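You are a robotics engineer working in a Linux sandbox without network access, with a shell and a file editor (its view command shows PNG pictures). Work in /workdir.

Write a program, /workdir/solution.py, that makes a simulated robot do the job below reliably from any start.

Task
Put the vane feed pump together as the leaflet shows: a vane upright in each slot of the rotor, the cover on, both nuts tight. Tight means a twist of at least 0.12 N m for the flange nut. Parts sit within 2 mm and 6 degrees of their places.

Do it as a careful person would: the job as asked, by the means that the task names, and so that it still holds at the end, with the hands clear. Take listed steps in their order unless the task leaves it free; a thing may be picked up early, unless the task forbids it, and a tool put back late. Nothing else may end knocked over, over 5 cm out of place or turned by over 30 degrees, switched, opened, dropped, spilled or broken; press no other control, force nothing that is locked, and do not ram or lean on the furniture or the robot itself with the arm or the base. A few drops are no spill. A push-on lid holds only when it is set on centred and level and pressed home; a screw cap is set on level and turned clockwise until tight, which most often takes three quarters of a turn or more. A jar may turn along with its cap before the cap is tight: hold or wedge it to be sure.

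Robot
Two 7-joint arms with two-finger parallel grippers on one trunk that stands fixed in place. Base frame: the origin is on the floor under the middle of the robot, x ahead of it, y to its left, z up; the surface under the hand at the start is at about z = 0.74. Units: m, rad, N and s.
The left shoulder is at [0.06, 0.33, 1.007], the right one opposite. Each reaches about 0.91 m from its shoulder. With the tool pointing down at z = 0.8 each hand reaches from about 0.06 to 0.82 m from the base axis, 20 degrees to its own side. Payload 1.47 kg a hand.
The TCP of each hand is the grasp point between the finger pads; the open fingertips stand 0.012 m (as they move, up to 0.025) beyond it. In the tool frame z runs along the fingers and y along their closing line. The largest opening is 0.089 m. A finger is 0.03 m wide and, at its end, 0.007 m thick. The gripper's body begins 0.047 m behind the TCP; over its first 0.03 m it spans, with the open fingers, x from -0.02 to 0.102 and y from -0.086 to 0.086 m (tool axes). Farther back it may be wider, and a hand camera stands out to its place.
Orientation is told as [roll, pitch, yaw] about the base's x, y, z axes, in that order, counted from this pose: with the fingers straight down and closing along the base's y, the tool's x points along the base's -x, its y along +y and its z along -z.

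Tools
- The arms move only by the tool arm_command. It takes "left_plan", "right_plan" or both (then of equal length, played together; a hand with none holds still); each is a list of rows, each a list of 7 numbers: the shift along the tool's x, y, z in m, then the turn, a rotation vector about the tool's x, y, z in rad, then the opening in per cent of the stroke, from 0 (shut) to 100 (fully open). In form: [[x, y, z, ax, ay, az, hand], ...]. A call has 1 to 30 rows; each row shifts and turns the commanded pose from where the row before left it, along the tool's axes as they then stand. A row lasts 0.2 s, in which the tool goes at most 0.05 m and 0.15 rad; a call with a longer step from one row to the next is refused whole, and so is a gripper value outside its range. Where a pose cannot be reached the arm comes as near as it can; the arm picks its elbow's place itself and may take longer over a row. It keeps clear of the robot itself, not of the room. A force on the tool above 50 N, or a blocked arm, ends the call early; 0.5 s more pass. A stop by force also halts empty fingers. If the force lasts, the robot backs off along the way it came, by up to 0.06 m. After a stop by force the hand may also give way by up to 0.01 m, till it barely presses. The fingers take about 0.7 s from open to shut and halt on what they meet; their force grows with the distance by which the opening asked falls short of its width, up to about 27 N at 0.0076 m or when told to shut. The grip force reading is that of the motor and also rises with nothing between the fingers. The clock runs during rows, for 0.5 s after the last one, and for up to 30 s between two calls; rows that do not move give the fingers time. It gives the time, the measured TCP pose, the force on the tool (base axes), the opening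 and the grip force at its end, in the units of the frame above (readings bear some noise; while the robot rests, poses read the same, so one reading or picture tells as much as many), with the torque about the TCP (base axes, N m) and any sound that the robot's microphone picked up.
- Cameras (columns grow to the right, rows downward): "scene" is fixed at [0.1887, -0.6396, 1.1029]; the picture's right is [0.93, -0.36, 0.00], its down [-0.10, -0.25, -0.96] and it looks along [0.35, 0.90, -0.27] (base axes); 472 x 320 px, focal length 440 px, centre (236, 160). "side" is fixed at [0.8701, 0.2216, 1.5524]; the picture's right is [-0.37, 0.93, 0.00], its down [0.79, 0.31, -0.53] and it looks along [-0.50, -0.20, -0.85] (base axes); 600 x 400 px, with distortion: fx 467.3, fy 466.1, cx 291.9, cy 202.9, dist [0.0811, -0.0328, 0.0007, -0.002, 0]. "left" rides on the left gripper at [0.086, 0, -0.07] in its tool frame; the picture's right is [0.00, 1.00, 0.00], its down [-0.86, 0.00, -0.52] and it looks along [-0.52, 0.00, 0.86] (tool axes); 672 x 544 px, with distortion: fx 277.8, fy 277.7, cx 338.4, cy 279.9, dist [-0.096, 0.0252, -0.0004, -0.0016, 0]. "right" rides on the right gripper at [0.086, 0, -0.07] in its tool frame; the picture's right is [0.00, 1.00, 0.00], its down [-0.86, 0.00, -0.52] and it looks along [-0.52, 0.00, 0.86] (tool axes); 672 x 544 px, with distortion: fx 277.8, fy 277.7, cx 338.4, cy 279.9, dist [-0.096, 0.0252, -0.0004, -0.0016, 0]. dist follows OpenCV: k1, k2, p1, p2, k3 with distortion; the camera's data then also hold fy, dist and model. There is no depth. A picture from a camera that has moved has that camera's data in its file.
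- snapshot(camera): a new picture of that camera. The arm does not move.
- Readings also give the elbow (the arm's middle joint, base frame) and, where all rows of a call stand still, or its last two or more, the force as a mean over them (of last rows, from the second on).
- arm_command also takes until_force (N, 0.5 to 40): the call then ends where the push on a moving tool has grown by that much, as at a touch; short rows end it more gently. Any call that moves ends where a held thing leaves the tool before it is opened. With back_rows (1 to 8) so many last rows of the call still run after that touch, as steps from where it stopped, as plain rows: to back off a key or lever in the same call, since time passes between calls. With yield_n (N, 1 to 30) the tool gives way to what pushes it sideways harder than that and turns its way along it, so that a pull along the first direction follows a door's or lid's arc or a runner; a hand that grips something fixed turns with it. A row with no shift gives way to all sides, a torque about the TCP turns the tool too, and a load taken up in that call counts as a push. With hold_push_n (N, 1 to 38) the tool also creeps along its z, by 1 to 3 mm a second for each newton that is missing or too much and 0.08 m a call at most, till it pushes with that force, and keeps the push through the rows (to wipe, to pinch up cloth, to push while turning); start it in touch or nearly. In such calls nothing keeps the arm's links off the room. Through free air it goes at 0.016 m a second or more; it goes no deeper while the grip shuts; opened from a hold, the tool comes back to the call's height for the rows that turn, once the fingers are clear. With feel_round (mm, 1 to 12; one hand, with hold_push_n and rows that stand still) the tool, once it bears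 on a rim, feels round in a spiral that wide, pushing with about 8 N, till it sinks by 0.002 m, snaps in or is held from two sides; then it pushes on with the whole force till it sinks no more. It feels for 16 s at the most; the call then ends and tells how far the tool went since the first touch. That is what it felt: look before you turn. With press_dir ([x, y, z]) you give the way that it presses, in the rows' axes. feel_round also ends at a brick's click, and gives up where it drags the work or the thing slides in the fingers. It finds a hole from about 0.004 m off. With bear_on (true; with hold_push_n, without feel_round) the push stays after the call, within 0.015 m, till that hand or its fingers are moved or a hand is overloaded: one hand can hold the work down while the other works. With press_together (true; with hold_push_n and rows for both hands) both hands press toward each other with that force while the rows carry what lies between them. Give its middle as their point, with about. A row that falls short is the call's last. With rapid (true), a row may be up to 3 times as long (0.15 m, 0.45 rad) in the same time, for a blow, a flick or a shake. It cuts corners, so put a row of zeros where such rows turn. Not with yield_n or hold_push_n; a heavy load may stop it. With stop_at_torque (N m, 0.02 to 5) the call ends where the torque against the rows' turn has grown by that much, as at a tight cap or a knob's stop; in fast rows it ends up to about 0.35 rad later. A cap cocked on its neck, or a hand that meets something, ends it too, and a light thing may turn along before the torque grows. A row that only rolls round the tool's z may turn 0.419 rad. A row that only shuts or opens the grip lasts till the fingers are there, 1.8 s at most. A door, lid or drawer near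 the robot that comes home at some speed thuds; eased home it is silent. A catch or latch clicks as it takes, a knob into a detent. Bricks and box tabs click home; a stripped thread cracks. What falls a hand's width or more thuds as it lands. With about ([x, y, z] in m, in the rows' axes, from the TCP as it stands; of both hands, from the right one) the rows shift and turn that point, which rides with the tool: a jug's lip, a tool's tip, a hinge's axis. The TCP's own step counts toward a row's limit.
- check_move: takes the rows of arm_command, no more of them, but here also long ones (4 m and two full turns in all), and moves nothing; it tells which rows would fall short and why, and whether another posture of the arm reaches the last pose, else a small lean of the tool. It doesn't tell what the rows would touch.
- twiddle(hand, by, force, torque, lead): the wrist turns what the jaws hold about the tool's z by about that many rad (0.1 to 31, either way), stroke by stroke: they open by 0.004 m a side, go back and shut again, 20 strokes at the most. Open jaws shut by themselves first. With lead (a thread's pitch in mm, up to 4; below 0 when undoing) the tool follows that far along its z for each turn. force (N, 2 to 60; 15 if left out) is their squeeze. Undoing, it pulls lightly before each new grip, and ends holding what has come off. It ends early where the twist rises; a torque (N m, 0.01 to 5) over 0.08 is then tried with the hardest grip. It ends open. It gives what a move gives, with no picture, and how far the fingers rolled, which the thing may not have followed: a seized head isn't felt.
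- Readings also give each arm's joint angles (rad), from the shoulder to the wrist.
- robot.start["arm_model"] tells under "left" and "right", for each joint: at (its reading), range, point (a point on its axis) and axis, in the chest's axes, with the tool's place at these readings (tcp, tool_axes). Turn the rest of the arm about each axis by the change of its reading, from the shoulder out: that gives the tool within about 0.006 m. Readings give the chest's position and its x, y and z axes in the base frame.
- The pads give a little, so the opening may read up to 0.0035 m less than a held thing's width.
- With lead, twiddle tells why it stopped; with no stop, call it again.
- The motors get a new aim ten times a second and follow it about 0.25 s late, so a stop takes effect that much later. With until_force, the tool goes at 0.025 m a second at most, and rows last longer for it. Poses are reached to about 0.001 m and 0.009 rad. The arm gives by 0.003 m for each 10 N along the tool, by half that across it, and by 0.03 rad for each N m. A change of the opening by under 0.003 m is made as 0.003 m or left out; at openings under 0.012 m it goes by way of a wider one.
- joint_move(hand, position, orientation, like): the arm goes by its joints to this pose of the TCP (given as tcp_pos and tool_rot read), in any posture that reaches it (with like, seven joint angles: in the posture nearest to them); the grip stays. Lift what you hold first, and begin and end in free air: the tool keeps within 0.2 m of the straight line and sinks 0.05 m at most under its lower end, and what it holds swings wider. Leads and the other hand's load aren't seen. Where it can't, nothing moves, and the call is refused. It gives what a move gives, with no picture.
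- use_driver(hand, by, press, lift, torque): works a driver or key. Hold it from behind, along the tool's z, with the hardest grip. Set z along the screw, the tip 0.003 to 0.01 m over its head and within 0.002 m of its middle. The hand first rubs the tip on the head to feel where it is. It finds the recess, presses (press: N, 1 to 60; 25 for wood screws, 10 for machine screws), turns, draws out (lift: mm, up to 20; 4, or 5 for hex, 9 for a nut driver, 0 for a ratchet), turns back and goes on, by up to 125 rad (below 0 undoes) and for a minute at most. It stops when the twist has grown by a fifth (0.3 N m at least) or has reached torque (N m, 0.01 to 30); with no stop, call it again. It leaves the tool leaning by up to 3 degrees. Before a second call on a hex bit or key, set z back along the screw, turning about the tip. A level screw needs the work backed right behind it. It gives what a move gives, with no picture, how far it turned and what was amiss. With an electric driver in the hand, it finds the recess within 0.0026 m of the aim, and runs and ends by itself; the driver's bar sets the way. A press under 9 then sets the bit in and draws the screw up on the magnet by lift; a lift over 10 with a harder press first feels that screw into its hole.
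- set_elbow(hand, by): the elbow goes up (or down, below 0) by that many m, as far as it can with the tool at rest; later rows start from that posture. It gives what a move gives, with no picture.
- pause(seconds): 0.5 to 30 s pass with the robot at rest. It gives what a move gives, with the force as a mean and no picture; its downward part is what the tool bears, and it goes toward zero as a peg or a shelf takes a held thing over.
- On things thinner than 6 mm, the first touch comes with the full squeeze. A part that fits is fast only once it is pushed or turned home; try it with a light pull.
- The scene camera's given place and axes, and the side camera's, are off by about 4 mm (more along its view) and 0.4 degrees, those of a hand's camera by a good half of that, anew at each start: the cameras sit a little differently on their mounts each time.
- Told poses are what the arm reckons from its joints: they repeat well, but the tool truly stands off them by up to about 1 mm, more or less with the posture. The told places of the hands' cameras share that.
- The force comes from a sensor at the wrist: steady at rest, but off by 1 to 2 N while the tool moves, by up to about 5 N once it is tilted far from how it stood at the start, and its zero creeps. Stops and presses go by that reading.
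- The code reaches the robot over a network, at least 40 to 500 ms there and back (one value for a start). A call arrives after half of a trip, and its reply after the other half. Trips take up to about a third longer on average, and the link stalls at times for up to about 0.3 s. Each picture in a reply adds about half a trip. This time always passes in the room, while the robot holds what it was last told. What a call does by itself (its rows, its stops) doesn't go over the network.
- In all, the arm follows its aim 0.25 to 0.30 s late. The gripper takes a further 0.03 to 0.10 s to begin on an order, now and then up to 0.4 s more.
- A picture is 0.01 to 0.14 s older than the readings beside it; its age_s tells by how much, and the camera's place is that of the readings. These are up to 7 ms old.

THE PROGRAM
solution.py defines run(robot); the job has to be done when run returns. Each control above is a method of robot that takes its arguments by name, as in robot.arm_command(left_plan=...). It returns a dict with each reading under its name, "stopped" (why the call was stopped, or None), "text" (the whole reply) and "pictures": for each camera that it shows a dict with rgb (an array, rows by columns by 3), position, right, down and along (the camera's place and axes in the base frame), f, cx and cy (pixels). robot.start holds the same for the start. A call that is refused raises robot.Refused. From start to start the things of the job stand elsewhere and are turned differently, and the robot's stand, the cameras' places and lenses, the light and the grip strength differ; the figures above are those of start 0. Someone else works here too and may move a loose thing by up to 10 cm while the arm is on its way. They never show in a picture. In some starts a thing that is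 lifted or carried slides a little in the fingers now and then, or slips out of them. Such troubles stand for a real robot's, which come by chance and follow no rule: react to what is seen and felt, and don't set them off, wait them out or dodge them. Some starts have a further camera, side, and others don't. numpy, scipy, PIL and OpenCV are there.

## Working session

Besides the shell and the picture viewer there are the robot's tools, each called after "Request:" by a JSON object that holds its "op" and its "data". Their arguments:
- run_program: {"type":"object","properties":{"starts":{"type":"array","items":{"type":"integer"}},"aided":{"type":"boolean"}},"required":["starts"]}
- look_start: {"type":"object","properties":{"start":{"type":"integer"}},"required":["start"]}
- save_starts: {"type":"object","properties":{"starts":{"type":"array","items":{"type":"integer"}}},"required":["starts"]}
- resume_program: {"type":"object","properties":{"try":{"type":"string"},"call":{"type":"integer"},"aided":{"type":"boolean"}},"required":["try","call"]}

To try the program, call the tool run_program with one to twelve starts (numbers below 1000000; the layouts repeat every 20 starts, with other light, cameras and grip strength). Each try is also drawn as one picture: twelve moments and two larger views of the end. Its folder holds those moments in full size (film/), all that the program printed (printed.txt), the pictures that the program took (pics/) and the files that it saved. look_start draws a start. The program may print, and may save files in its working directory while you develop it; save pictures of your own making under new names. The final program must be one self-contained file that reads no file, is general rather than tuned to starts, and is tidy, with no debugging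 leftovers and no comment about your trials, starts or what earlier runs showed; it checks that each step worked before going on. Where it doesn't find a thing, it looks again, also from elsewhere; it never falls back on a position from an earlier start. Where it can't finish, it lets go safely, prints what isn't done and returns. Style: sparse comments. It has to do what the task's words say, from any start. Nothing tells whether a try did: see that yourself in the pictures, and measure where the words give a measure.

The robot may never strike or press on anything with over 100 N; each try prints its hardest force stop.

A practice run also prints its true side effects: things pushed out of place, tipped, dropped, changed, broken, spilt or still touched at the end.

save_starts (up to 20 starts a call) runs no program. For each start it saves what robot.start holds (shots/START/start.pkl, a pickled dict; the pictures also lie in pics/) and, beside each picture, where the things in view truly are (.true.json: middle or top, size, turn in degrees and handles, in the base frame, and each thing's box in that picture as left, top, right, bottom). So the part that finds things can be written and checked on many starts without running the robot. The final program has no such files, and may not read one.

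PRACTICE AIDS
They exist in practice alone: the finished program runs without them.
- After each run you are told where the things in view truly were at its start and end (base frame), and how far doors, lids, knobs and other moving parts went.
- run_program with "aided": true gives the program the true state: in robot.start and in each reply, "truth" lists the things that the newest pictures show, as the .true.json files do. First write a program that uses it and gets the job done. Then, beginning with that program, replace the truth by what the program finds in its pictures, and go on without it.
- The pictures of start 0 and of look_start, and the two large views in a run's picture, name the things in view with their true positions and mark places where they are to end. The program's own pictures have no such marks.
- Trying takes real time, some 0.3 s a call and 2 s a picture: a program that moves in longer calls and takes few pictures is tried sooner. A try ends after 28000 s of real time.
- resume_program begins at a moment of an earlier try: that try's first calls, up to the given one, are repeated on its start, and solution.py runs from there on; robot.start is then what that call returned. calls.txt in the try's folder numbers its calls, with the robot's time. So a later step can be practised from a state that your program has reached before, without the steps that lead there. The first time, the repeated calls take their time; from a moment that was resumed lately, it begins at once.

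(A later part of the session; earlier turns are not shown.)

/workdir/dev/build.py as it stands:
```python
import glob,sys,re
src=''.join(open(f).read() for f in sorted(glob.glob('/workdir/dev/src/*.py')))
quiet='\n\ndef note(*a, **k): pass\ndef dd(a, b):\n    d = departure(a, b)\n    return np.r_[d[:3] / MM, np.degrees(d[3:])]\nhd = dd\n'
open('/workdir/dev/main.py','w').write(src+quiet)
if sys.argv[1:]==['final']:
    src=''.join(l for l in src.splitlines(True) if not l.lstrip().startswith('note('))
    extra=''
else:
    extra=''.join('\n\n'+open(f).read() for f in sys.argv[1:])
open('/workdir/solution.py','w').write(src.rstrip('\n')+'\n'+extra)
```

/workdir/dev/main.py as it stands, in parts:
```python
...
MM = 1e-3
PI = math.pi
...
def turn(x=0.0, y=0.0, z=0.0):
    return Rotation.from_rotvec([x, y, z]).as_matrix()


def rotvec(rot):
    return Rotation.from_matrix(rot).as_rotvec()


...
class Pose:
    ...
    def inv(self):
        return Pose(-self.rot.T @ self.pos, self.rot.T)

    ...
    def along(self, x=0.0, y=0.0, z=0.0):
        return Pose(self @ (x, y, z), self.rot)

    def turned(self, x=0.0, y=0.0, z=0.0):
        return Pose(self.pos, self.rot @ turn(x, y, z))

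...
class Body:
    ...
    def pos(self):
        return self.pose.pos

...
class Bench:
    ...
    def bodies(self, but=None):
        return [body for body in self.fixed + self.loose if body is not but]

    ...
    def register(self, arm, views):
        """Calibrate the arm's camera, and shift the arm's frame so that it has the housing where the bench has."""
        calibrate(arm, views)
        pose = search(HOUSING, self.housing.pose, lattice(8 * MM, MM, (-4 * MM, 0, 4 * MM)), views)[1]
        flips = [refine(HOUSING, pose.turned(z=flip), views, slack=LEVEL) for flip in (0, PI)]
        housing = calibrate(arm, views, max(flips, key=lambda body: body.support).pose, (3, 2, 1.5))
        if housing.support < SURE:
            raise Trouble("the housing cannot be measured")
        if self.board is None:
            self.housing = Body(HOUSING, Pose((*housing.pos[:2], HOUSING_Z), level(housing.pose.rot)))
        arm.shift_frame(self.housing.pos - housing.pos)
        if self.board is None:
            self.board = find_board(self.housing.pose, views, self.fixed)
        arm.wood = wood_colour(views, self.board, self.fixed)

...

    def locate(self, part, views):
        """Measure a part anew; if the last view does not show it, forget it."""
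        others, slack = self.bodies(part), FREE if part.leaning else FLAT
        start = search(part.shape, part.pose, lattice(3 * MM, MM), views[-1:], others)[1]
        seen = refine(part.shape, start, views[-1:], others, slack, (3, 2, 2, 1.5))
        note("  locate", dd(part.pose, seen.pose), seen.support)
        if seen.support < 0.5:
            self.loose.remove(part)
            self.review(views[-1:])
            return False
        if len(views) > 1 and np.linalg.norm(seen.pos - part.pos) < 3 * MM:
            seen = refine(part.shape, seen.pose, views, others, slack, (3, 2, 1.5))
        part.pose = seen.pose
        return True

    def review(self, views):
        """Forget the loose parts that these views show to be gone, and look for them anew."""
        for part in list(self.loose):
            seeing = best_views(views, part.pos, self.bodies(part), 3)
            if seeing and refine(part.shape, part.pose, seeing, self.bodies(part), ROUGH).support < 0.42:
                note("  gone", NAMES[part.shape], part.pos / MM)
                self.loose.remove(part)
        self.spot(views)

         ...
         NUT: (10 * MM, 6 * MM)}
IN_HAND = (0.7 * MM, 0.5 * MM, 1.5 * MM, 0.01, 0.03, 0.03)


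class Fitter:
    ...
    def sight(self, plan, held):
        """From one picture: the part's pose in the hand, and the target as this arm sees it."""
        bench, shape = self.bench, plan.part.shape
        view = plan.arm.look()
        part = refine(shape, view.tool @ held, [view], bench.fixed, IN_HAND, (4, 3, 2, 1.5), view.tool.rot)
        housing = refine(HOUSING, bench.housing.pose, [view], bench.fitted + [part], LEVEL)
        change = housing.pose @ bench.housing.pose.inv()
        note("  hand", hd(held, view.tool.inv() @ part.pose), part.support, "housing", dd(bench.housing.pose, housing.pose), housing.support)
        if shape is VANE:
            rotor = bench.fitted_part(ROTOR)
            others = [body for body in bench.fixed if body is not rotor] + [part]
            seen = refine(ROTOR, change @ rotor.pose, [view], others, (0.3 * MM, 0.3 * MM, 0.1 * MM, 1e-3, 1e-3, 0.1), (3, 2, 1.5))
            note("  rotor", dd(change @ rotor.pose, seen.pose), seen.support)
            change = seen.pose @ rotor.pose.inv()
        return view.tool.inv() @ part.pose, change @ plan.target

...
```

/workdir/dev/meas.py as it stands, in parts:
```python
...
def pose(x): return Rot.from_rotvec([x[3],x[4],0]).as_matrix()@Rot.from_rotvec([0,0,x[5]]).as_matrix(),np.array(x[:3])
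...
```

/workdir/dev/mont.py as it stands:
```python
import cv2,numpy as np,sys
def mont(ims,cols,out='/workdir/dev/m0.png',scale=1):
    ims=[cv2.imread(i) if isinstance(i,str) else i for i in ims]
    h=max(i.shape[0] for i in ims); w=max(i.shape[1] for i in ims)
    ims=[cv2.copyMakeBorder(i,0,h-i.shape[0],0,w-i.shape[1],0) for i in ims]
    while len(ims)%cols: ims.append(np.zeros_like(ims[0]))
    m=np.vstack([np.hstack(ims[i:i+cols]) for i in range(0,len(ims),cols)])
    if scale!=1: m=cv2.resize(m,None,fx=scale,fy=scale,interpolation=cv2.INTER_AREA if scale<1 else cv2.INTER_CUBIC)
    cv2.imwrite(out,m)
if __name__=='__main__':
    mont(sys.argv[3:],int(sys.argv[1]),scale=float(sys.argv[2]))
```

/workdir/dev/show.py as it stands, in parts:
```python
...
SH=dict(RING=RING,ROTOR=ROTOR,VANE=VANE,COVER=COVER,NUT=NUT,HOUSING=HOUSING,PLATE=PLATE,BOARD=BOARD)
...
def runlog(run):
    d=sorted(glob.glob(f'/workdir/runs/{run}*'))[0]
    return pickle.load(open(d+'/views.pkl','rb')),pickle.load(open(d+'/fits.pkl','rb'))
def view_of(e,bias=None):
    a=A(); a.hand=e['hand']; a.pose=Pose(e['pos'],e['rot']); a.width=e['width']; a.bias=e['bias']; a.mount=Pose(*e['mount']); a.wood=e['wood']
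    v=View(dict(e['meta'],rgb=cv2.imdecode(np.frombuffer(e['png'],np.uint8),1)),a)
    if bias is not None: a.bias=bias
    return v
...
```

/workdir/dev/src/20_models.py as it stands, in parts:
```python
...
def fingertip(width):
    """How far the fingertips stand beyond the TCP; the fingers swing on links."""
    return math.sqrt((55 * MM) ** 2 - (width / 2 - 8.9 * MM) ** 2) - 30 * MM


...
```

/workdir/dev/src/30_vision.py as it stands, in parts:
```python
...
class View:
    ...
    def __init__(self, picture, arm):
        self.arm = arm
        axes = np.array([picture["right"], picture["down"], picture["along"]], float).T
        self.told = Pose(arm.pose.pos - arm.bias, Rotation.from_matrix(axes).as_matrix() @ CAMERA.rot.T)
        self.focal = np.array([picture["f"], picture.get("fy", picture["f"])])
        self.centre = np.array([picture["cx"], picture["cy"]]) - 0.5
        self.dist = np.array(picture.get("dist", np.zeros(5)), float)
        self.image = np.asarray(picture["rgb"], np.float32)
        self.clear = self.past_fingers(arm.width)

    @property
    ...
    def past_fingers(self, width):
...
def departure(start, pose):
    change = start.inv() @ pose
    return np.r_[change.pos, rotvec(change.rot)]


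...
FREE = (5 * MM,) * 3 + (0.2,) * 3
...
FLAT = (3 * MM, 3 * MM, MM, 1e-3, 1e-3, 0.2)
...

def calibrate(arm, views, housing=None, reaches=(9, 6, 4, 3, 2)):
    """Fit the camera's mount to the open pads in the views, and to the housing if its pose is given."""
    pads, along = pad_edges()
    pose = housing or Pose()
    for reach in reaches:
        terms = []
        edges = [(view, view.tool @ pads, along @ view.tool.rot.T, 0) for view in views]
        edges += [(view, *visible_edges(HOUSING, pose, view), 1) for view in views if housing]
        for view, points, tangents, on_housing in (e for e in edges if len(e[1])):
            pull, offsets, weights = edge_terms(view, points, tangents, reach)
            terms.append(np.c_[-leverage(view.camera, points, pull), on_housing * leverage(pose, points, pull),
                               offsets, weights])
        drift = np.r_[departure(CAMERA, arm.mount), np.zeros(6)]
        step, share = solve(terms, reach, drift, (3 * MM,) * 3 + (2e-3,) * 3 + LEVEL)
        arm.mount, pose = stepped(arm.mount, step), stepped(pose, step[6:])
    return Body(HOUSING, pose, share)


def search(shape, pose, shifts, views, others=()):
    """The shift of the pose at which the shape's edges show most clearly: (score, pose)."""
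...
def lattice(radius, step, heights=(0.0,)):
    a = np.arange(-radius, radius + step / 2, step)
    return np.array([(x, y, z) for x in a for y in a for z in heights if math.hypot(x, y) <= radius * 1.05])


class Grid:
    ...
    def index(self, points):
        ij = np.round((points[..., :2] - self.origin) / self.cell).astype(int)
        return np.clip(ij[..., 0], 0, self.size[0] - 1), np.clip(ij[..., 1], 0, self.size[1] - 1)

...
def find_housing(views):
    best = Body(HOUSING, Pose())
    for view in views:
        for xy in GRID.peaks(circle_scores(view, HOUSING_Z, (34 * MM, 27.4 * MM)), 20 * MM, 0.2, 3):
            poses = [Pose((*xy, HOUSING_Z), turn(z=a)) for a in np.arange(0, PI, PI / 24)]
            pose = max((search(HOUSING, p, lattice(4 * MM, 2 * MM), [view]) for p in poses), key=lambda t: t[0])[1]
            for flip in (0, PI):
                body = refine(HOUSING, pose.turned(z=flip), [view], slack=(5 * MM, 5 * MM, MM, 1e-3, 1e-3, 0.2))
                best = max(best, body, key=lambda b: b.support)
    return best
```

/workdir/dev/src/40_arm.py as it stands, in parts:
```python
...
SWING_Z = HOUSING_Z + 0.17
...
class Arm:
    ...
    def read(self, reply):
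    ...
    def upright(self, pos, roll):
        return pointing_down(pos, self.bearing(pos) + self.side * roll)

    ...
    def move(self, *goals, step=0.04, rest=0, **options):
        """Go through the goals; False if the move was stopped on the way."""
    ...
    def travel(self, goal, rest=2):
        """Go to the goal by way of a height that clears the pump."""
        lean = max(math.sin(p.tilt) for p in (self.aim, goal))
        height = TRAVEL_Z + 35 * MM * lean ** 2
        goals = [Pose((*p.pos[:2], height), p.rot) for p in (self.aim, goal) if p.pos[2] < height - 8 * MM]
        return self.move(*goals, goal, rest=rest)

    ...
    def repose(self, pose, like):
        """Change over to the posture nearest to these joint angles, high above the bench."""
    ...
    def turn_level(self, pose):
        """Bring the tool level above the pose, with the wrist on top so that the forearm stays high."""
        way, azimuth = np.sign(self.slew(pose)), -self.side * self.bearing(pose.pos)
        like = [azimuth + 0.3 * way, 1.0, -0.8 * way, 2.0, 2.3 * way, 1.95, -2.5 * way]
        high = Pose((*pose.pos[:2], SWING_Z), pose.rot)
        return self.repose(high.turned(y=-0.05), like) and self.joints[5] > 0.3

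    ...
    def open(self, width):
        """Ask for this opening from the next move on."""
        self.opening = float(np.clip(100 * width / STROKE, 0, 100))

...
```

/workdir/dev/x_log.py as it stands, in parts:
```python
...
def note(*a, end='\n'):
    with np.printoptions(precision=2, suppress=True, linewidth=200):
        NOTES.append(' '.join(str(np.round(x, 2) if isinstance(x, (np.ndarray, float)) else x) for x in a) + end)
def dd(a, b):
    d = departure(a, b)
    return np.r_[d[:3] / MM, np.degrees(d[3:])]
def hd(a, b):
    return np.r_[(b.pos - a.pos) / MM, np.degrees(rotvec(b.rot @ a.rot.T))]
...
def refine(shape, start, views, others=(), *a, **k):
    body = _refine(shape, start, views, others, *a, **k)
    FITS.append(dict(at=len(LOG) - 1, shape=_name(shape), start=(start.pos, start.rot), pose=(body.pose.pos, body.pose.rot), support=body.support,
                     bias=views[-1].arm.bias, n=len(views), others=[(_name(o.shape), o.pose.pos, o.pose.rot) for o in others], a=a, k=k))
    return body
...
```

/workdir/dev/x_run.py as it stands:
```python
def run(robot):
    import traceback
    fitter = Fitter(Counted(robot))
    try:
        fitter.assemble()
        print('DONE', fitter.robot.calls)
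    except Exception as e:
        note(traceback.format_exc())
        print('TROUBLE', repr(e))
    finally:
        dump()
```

View /workdir/dev/m0.png

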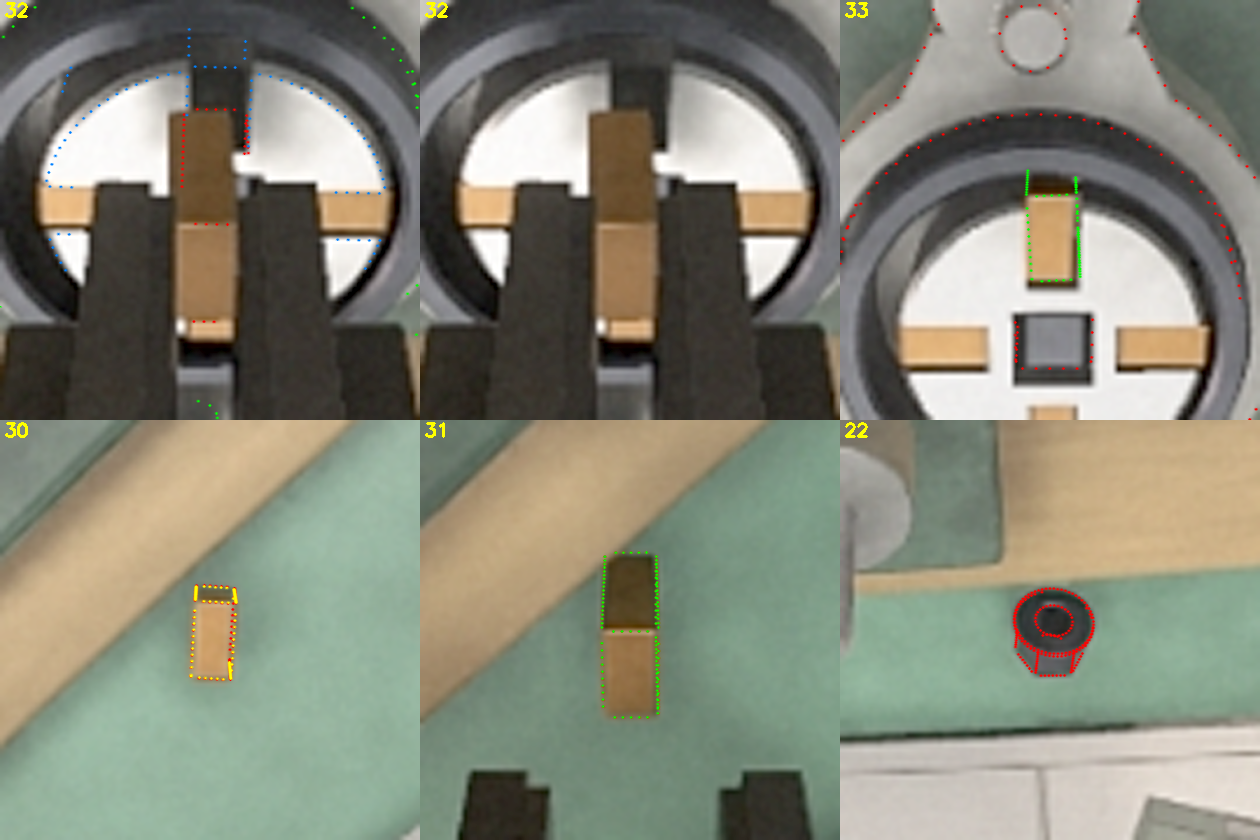

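```bash
cd /workdir/dev; cat > lg <<'EOF'
#!/usr/bin/env python3
import sys,glob,re
s=open(sorted(glob.glob(f'/workdir/runs/{sys.argv[1]}*'))[0]+'/log.txt').read()
s=re.sub(r' *!\d+ arm_command \{("(left|right) joints allow|.stopped.: "stopped in row \d+ \(\w+ hand\): the force on the tool changed)[^\n]*\n','',s)
s=re.sub(' +',' ',s).replace('[ ','[').replace(' ]',']')
L=s.splitlines()
if len(sys.argv)>3:
    a=next(i for i,l in enumerate(L) if sys.argv[2] in l); L=L[a:a+int(sys.argv[3])]
elif len(sys.argv)>2: L=[l for l in L if re.search(sys.argv[2],l)]
print('\n'.join(l[:230] for l in L))
EOF
./lg 014_start0 '<146>' 22; ./lg 014_start7 'hand|down|nudged|pressed|check|ROTOR|at part'
```

```text
<146>[v32] hand [-0.1 0.89 -0.52 -0.2 -1.03 0.73] 0.56 housing [0.02 0.07 -0.32 -0. -0. 0.01] 0.74
 rotor [-0.29 0.03 -0.03 -0. 0. -0.86] 0.83
 stray [-0.49 0.62 0.]
 down [0.03 0.09 -6.06 -0.19 -0.23 -0.19] True [0.6 -0.4 0.8] 6.0
 nudged [0.03 0.96 4.87 -0.1 -0.92 1.03] False [1.2 0.7 0.2]
 pressed 0.13 True [0.4 -0.2 0.7] 0.0
[v33] check [0.16 0.05 -0.01 -0.37 0.07 3.27] 0.77 0.77 [[1. 0. 0. 0.]]
<160>COVER plan_fit left [569.82 -65.66 751.99] cost 0.52 grip 0.0 lift 0.0
<160>[v34] locate [0.19 0.2 -0.93 -0. 0. -0.11] 0.84
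[v35] locate [-0.14 -0.17 1.14 -0.01 -0.01 0.21] 0.82
 at part [-0.22 -0.03 -0.63 -0.12 -0.01 -0.16] False
 gripped 22.1 22.0 [-0.6 0.4 0.7]
<169>[v36] hand [-0.25 -0.03 -0.4 0.17 -0.05 0.17] 0.71 housing [-0.07 -0.14 -0.13 0.01 -0.01 0.1] 0.81
 stray [-0.37 0.26 0.]
 down [0.25 -0.35 0.21 0.16 -0.04 0.1] False [0.1 0. -1.] 22.1
 pressed 0.0 False [-0.9 0.7 6.1] 0.0
[v37] check [0.1 -0.42 -0.27 -0.62 0.04 0.04] 0.73 0.74 [[1. 0. 0. 0.]]
<182>FLANGE NUT plan_fit left [472.87 232.54 757.96] cost 1.2 grip 0.0 lift 0.0
<182>[v38] locate [0.3 -0.44 1.21 0. 0. 3.96] 0.85
[v39] locate [0.68 -0.54 -0.03 -0. 0. -2.18] 0.82
 at part [-0.67 1.17 0.37 -0.05 0.11 -0.2] False
 gripped 14.0 14.0 [0.1 -0.1 0.4]
 at part [-0.81 0.18 0.4 0. -0.13 -0.17] False
<31>[v12] hand [-0.18 0.01 0.01 0.03 -0.08 0.17] 0.82 housing [0.34 -0.03 -0.22 0.02 0. -0.04] 0.77
 down [0.34 -0.32 0.29 0.01 0.05 0.22] True [0. -0.8 0.] 53.6
 pressed 0.22 True [0.3 -0.3 0.1] 43.2
[v13] check [0.15 -0.55 0.05 -0.32 -0.41 -0.76] 0.71 0.84 [[0. 1. 1. 0.]]
<44>ROTOR plan_fit left [382.54 45.31 754.89] cost 0.31 grip 0.0 lift 6.7
 at part [0.43 -0.22 -0.27 -0.17 0.25 -0.02] False
<53> !54 arm_command {'stopped': 'stopped in row 7 (left hand): the held thing left the tool; the commanded pose is now the measured one', "left joints allow a turn about the tool's z of": [2.269, -4.538], 'stopped in row 7 (left 
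ROTOR plan_fit left [435.03 -2.21 761.] cost 0.27 grip 0.0 lift 6.7
 at part [-0.07 0.17 0.06 -0.23 -0.13 0.29] False
<69>[v20] hand [0.34 -0. -0.64 0.09 1.26 0.23] 0.9 housing [0.09 -0.12 -0.32 -0.01 0.02 0.05] 0.73
 down [-0.14 -0.54 -8.46 -0.01 -0.06 -0.17] True [0.6 -0.3 0.1] 38.4
 pressed 0.17 False [-0.6 0.8 7.] 20.0
[v21] check [-0.05 0.14 0.01 0.31 0.12 1.1] 0.79 0.72 [[0. 1. 1. 0.]]
 at part [-0.25 -0.39 0.03 -0.23 -0. -0.08] False
<91>[v24] hand [0.07 0. 0.38 -0. -0.73 0.05] 0.8 housing [0.41 0.25 0.17 0.01 0.01 0.08] 0.67
 down [-0.03 -0.35 -7.42 0.27 -0.2 0.18] False [0. -0.5 -0.3] 6.0
 nudged [1.83 -0.44 8.36 -0.16 0.59 -0.13] False [0.2 -0.6 -0.6]
 pressed -0.28 True [-0.2 0.2 0.2] 0.0
[v25] check [-0.13 -0.24 0.01 -0.13 -0.13 0.66] 0.52 0.75 [[1. 0. 0. 0.]]
 at part [0.55 -0.61 -0.37 0.17 -0.23 0.15] False
<114>[v28] hand [-0.07 -0. 0.2 -0. -0.15 0.01] 1.0 housing [0. -0.08 -0.41 0.02 -0.01 0.1] 0.68
 down [0.39 0.31 -7.44 -0.08 -0.4 0.35] False [0.3 -0.1 -0.4] 6.0
 nudged [1.62 0.01 8.08 -0.08 0.25 -0.34] False [0.1 0.1 -0.4]
 pressed 0.1 True [0.3 0.5 0.6] 0.0
[v29] check [1.22 -0.42 -0.03 -0.44 0.31 3.73] 0.68 0.78 [[1. 0. 0. 0.]]
 at part [0.1 0.72 1.11 -0.19 0.11 0.07] False
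<137>[v32] hand [-0.12 0. -0.01 0. -1.17 -0.01] 0.98 housing [0.11 -0.16 -0.24 0.01 0. 0.03] 0.72
 down [0.9 -0.41 -8.88 -0.17 -0.08 0.16] False [-1. 0.5 3.2] 6.0
 nudged [0.05 -0.07 7.99 0.11 1.21 -0.29] False [1.1 -1.1 2.4]
 pressed 0.21 True [-0.1 0.1 0.8] 0.0
[v33] check [-0.47 -0.73 -0.01 0.14 -0.05 0.73] 0.78 0.77 [[1. 0. 0. 0.]]
 at part [0.1 1.23 -0.42 0.11 0.29 0.26] False
 set down [0.56 -0.89 0.18 0. 0.17 -0.11] True [0.4 0.1 0.2] 11.6
 checkpoint(self, name, *a)
 File "solution.py", line 1531, in checkpoint
```

```bash
cd /workdir/dev; ./lg 014_start7 '<44>ROTOR' 16; sed -n 50,58p ../runs/014_start7/calls.txt | cut -c1-700; python3 show.py 014_start7 16:full 17:full
```

```text
<44>ROTOR plan_fit left [382.54 45.31 754.89] cost 0.31 grip 0.0 lift 6.7
<44>[v14] locate [-0.29 -0.91 2.32 1.42 -0.04 0.03] 0.91
[v15] locate [0.8 1.09 -3.82 -0.7 1.56 -0.25] 0.95
 at part [0.43 -0.22 -0.27 -0.17 0.25 -0.02] False
 gripped 38.4 38.6 [0.1 0.3 0.6]
<53> !54 arm_command {'stopped': 'stopped in row 7 (left hand): the held thing left the tool; the commanded pose is now the measured one', "left joints allow a turn about the tool's z of": [2.269, -4.538], 'stopped in row 7 (left 
<54> LOST 0.0 [547.57 -25.4 889.34]
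[v16][v17] spot rotor [435.03 -2.21 761.] 0.0 0.9
ROTOR plan_fit left [435.03 -2.21 761.] cost 0.27 grip 0.0 lift 6.7
<60>[v18] locate [-0.36 -0.1 0.46 0. 0. -0.14] 0.84
[v19] locate [0.22 0.55 -1.79 -0.01 -0. 0.22] 0.85
 at part [-0.07 0.17 0.06 -0.23 -0.13 0.29] False
 gripped 38.4 38.6 [-0.5 -0.2 -0.1]
<69>[v20] hand [0.34 -0. -0.64 0.09 1.26 0.23] 0.9 housing [0.09 -0.12 -0.32 -0.01 0.02 0.05] 0.73
 stray [-0.14 0.26 0.]
 down [-0.14 -0.54 -8.46 -0.01 -0.06 -0.17] True [0.6 -0.3 0.1] 38.4
50 83.9 s arm_command
51 85.7 s arm_command
52 87.0 s arm_command
53 88.5 s arm_command
54 90.5 s arm_command
55 91.8 s arm_command
56 92.7 s arm_command
57 95.8 s arm_command
58 95.9 s snapshot
```

View /workdir/dev/m0.png

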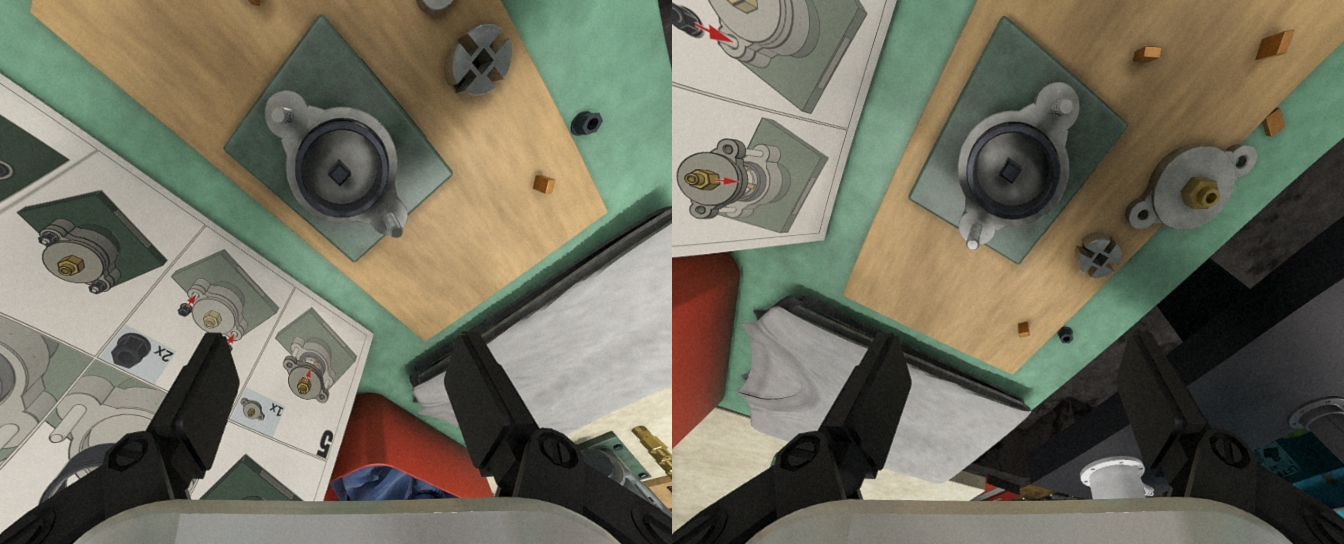

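```bash
cd /workdir/dev && cat > ed.py <<'EOF'
def sub(path, a, b):
    path='/workdir/dev/'+path
    s=open(path).read()
    assert s.count(a)==1, (path, s.count(a), a)
    open(path,'w').write(s.replace(a,b))
def between(path, a, b, new):
    path='/workdir/dev/'+path
    s=open(path).read()
    i=s.index(a); j=s.index(b,i+1) if b else len(s)
    open(path,'w').write(s[:i]+new+s[j:])
EOF
python3 - <<'EOF'
from ed import *
between('src/50_bench.py','    def locate(self','    def review(','''    def locate(self, part, views):
        """Measure a part anew; if the last view does not show it, forget it."""
        others, slack = self.bodies(part), FREE if part.leaning else FLAT
        starts = [part.pose, search(part.shape, part.pose, lattice(3 * MM, MM), views[-1:], others)[1]]
        seen = clearest(refine(part.shape, start, views[-1:], others, slack, (3, 2, 2, 1.5)) for start in starts)
        if seen.support < 0.5:
            note("  not there", dd(part.pose, seen.pose), seen.support)
            self.loose.remove(part)
            self.review(views[-1:])
            return False
        if len(views) > 1:
            both = clearest(refine(part.shape, start, views, others, slack, (3, 2, 1.5)) for start in starts)
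            seen = both if both.support > seen.support - 0.17 else seen
        note("  locate", dd(part.pose, seen.pose), seen.support)
        part.pose = seen.pose
        return True

''')
sub('src/30_vision.py','''def calibrate(arm''','''def clearest(bodies):
    return max(bodies, key=lambda body: body.support)


def calibrate(arm''')
sub('src/30_vision.py','''                best = max(best, body, key=lambda b: b.support)
''','''                best = clearest([best, body])
''')
sub('src/50_bench.py','max(flips, key=lambda body: body.support).pose','clearest(flips).pose')
open('/workdir/dev/src/35_find.py','a').write('''IN_HAND = (0.7 * MM, 0.5 * MM, 1.5 * MM, 0.03, 0.03, 0.03)


def find_in_hand(shape, held, view, others):
    """The part between the fingers, where it was gripped or, if that fits much worse, where it has slid to."""
    tool, fit = view.tool, functools.partial(refine, shape, views=[view], others=others, slack=IN_HAND, axes=view.tool.rot)
    as_gripped = fit(tool @ held)
    shifts = lattice(9 * MM, MM)[:, [0, 2, 1]] @ tool.rot.T
    cocked = [Pose(held.pos, turn(roll, pitch) @ held.rot) for roll in (-0.07, 0, 0.07) for pitch in np.arange(-3, 4) * 0.1]
    tried = sorted((search(shape, tool @ pose, shifts, [view], others) for pose in cocked), key=lambda t: -t[0])
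    slid = clearest(fit(pose) for _, pose in tried[:6])
    note("  in hand", hd(held, tool.inv() @ as_gripped.pose), as_gripped.support, "or", hd(held, tool.inv() @ slid.pose), slid.support)
    return slid if slid.support > as_gripped.support + 0.12 else as_gripped


''')
sub('src/70_work.py','''IN_HAND = (0.7 * MM, 0.5 * MM, 1.5 * MM, 0.01, 0.03, 0.03)
''','')
sub('src/70_work.py','part = refine(shape, view.tool @ held, [view], bench.fixed, IN_HAND, (4, 3, 2, 1.5), view.tool.rot)','part = find_in_hand(shape, held, view, bench.fixed)')
sub('src/70_work.py','''note("  hand", hd(held, view.tool.inv() @ part.pose), part.support, "housing",''','''note("  housing",''')
sub('src/40_arm.py','''        high = Pose((*pose.pos[:2], SWING_Z), pose.rot)
        return self.repose(''','''        high = Pose((*pose.pos[:2], SWING_Z), pose.rot)
        return self.travel(self.upright(high.pos, PI)) and self.repose(''')
sub('src/40_arm.py','''        return self.move(*goals, goal, rest=rest)''','''        return self.move(*goals, goal, rest=rest, step=0.04 if self.opening else 0.025)''')
EOF
python3 build.py x_log.py x_run.py; cat > t_x.py <<'EOF'
from show import *
import main,time
main.note=lambda *a,**k: print(*[np.round(x,2) if not isinstance(x,str) else x for x in a])
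main.hd=lambda a,b: np.r_[(b.pos - a.pos) / MM, np.degrees(rotvec(b.rot @ a.rot.T))]
for run in ('014_start0','014_start7'):
    L,F=runlog(run)
    for f in F:
        if len(f['a'])==3:
            v=view_of(L[f['at']]); t=time.time()
            find_in_hand(SH[f['shape']],v.tool.inv()@Pose(*f['start']),v,[Body(SH[n],Pose(p,r)) for n,p,r in f['others']]); print('   ',f['shape'],round(time.time()-t,2))
EOF
python3 t_x.py | paste - -
```

```text
  in hand [-0.25  0.01  0.11  0.04 -0.14  0.1 ] 0.82 or [-0.4   0.    0.28  0.03 -0.26  0.12] 0.83	    RING 0.21
  in hand [-0.    0.03 -0.2  -0.25  1.17  0.07] 0.91 or [ 0.12  0.03 -0.3  -0.26  1.48  0.07] 0.92	    ROTOR 0.23
  in hand [-0.15 -0.   -0.19  0.02 -0.37 -0.02] 0.93 or [  4.09   0.35   7.42   1.5  -15.21  -0.09] 0.83	    VANE 0.1
  in hand [-0.15  0.   -0.14 -0.06 -1.1   0.07] 0.82 or [-1.03 -0.    0.92 -3.98 -0.83 -0.01] 0.81	    VANE 0.09
  in hand [-0.16  0.16  0.   -0.23  0.28  0.16] 0.96 or [-0.88 -0.14  0.98 -3.53  0.52 -0.15] 1.0	    VANE 0.1
  in hand [-0.18  0.86 -0.43 -1.32 -1.06  0.67] 0.7 or [-2.77 -0.08  3.06  3.9  -0.19 -0.07] 0.81	    VANE 0.11
  in hand [-0.25 -0.05 -0.41  0.26 -0.05  0.19] 0.71 or [-0.76 -0.09  0.17  0.6  -0.47  0.25] 0.75	    COVER 0.31
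  in hand [ 0.08  0.05 -0.    0.09 -0.04  0.18] 0.72 or [-1.74  0.22  1.79 -2.14 -0.83 -0.24] 0.77	    NUT 0.2
  in hand [0.15 0.04 0.47 0.04 0.08 0.04] 0.55 or [ 2.89  0.02 -3.75  0.24 -3.74 -0.18] 0.52	    NUT 0.17
  in hand [-0.19  0.01  0.02  0.04 -0.08  0.17] 0.82 or [-3.05  0.07  2.15  0.51  0.02  0.13] 0.63	    RING 0.2
  in hand [ 0.34 -0.01 -0.64  0.14  1.26  0.25] 0.9 or [ 0.79 -0.01 -1.11  0.1   1.23  0.22] 0.92	    ROTOR 0.23
  in hand [ 0.07  0.    0.37 -0.04 -0.73  0.05] 0.8 or [ 1.23  0.   -3.02 -4.04 17.3   0.02] 0.76	    VANE 0.1
  in hand [-0.07 -0.    0.2  -0.   -0.15  0.01] 1.0 or [  5.87   0.39   5.25  -0.66 -16.35   0.21] 0.77	    VANE 0.09
  in hand [-0.12  0.   -0.01  0.01 -1.17 -0.01] 0.98 or [-0.9  -0.    0.59  4.01  0.54  0.01] 0.99	    VANE 0.09
```

```bash
cd /workdir/dev && python3 - <<'EOF'
from ed import *
between('src/35_find.py','def find_in_hand',None,'''def find_in_hand(shape, held, view, others):
    """The part between the fingers: as it was gripped, cocked, or slid along them."""
    def merit(body):
        change = departure(tool @ held, body.pose)
        return body.support - 15 * np.linalg.norm(change[:3]) - 0.3 * np.linalg.norm(change[3:])

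    def fit(pose):
        return refine(shape, pose, [view], others, IN_HAND, (3, 2, 2, 1.5), tool.rot)

    tool = view.tool
    pinch = Pose((held.pos[0], 0, fingertip(view.width) - 4 * MM))
    starts = [pinch.along(z=z * MM).turned(roll, pitch) @ pinch.inv() @ held
              for z in range(-4, 9, 2) for roll in (-0.07, 0, 0.07) for pitch in np.arange(-3, 4) * 0.1]
    nearby = lattice(MM, MM)[:, [0, 2, 1]] @ tool.rot.T
    scores = [search(shape, tool @ pose, nearby, [view], others)[0] for pose in starts]
    fits = [fit(tool @ held)] + [fit(tool @ starts[k]) for k in np.argsort(scores)[-8:]]
    best = max(fits, key=merit)
    note("  in hand", hd(held, tool.inv() @ best.pose), best.support, *(() if best is fits[0] else ("rather than", hd(held, tool.inv() @ fits[0].pose), fits[0].support)))
    return best


''')
sub('src/30_vision.py','''        self.clear = self.past_fingers(arm.width)
''','''        self.width = arm.width
        self.clear = self.past_fingers(arm.width)
''')
EOF
python3 build.py x_log.py x_run.py; python3 t_x.py | paste - -
```

```text
  in hand [-0.11 -0.04 -0.08 -0.06  0.04  0.03] 0.83 rather than [-0.25  0.01  0.11  0.04 -0.14  0.1 ] 0.82	    RING 0.56
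  in hand [ 0.34  0.02 -0.51 -0.26  1.62  0.07] 0.93 rather than [-0.01  0.02 -0.19 -0.25  1.17  0.07] 0.91	    ROTOR 0.57
  in hand [-0.15 -0.   -0.19  0.02 -0.37 -0.02] 0.93	    VANE 0.23
  in hand [-0.15  0.   -0.14 -0.06 -1.1   0.07] 0.82	    VANE 0.23
  in hand [-0.42  0.18  0.72 -0.2  -1.36  0.17] 1.0 rather than [-0.16  0.16 -0.   -0.23  0.27  0.16] 0.96	    VANE 0.26
  in hand [-0.18 -0.33 -0.43  0.26 -1.1  -0.67] 1.0	    VANE 0.3
  in hand [ 0.09  0.09 -0.01 -0.34  1.95 -0.41] 0.75 rather than [-0.26 -0.07 -0.41  0.33 -0.07  0.22] 0.73	    COVER 0.82
  in hand [ 0.08 -0.09 -0.    2.37  0.03  0.69] 0.73 rather than [ 0.07  0.05  0.01  0.09 -0.06  0.19] 0.7	    NUT 0.52
  in hand [ 0.66  0.03  0.14  0.12  2.61 -0.27] 0.66 rather than [0.14 0.04 0.47 0.05 0.07 0.05] 0.55	    NUT 0.43
  in hand [-0.19  0.01  0.02  0.03 -0.08  0.18] 0.82	    RING 0.44
  in hand [ 0.32  0.03 -0.63 -0.12  1.24  0.14] 0.9 rather than [ 0.34 -0.01 -0.64  0.14  1.26  0.25] 0.9	    ROTOR 0.56
  in hand [ 0.07  0.    0.37 -0.04 -0.73  0.05] 0.8	    VANE 0.23
  in hand [-0.07 -0.    0.2  -0.   -0.15  0.01] 1.0	    VANE 0.22
  in hand [-0.12  0.   -0.01  0.01 -1.17 -0.01] 0.98	    VANE 0.23
```

```bash
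cd /workdir/dev && python3 - <<'EOF'
from ed import *
sub('src/35_find.py','''    best = max(fits, key=merit)
''','''    best = max(fits, key=lambda body: merit(body) + 0.08 * (body is fits[0]))
''')
EOF
python3 build.py x_log.py x_run.py
```

```text
(no output)
```

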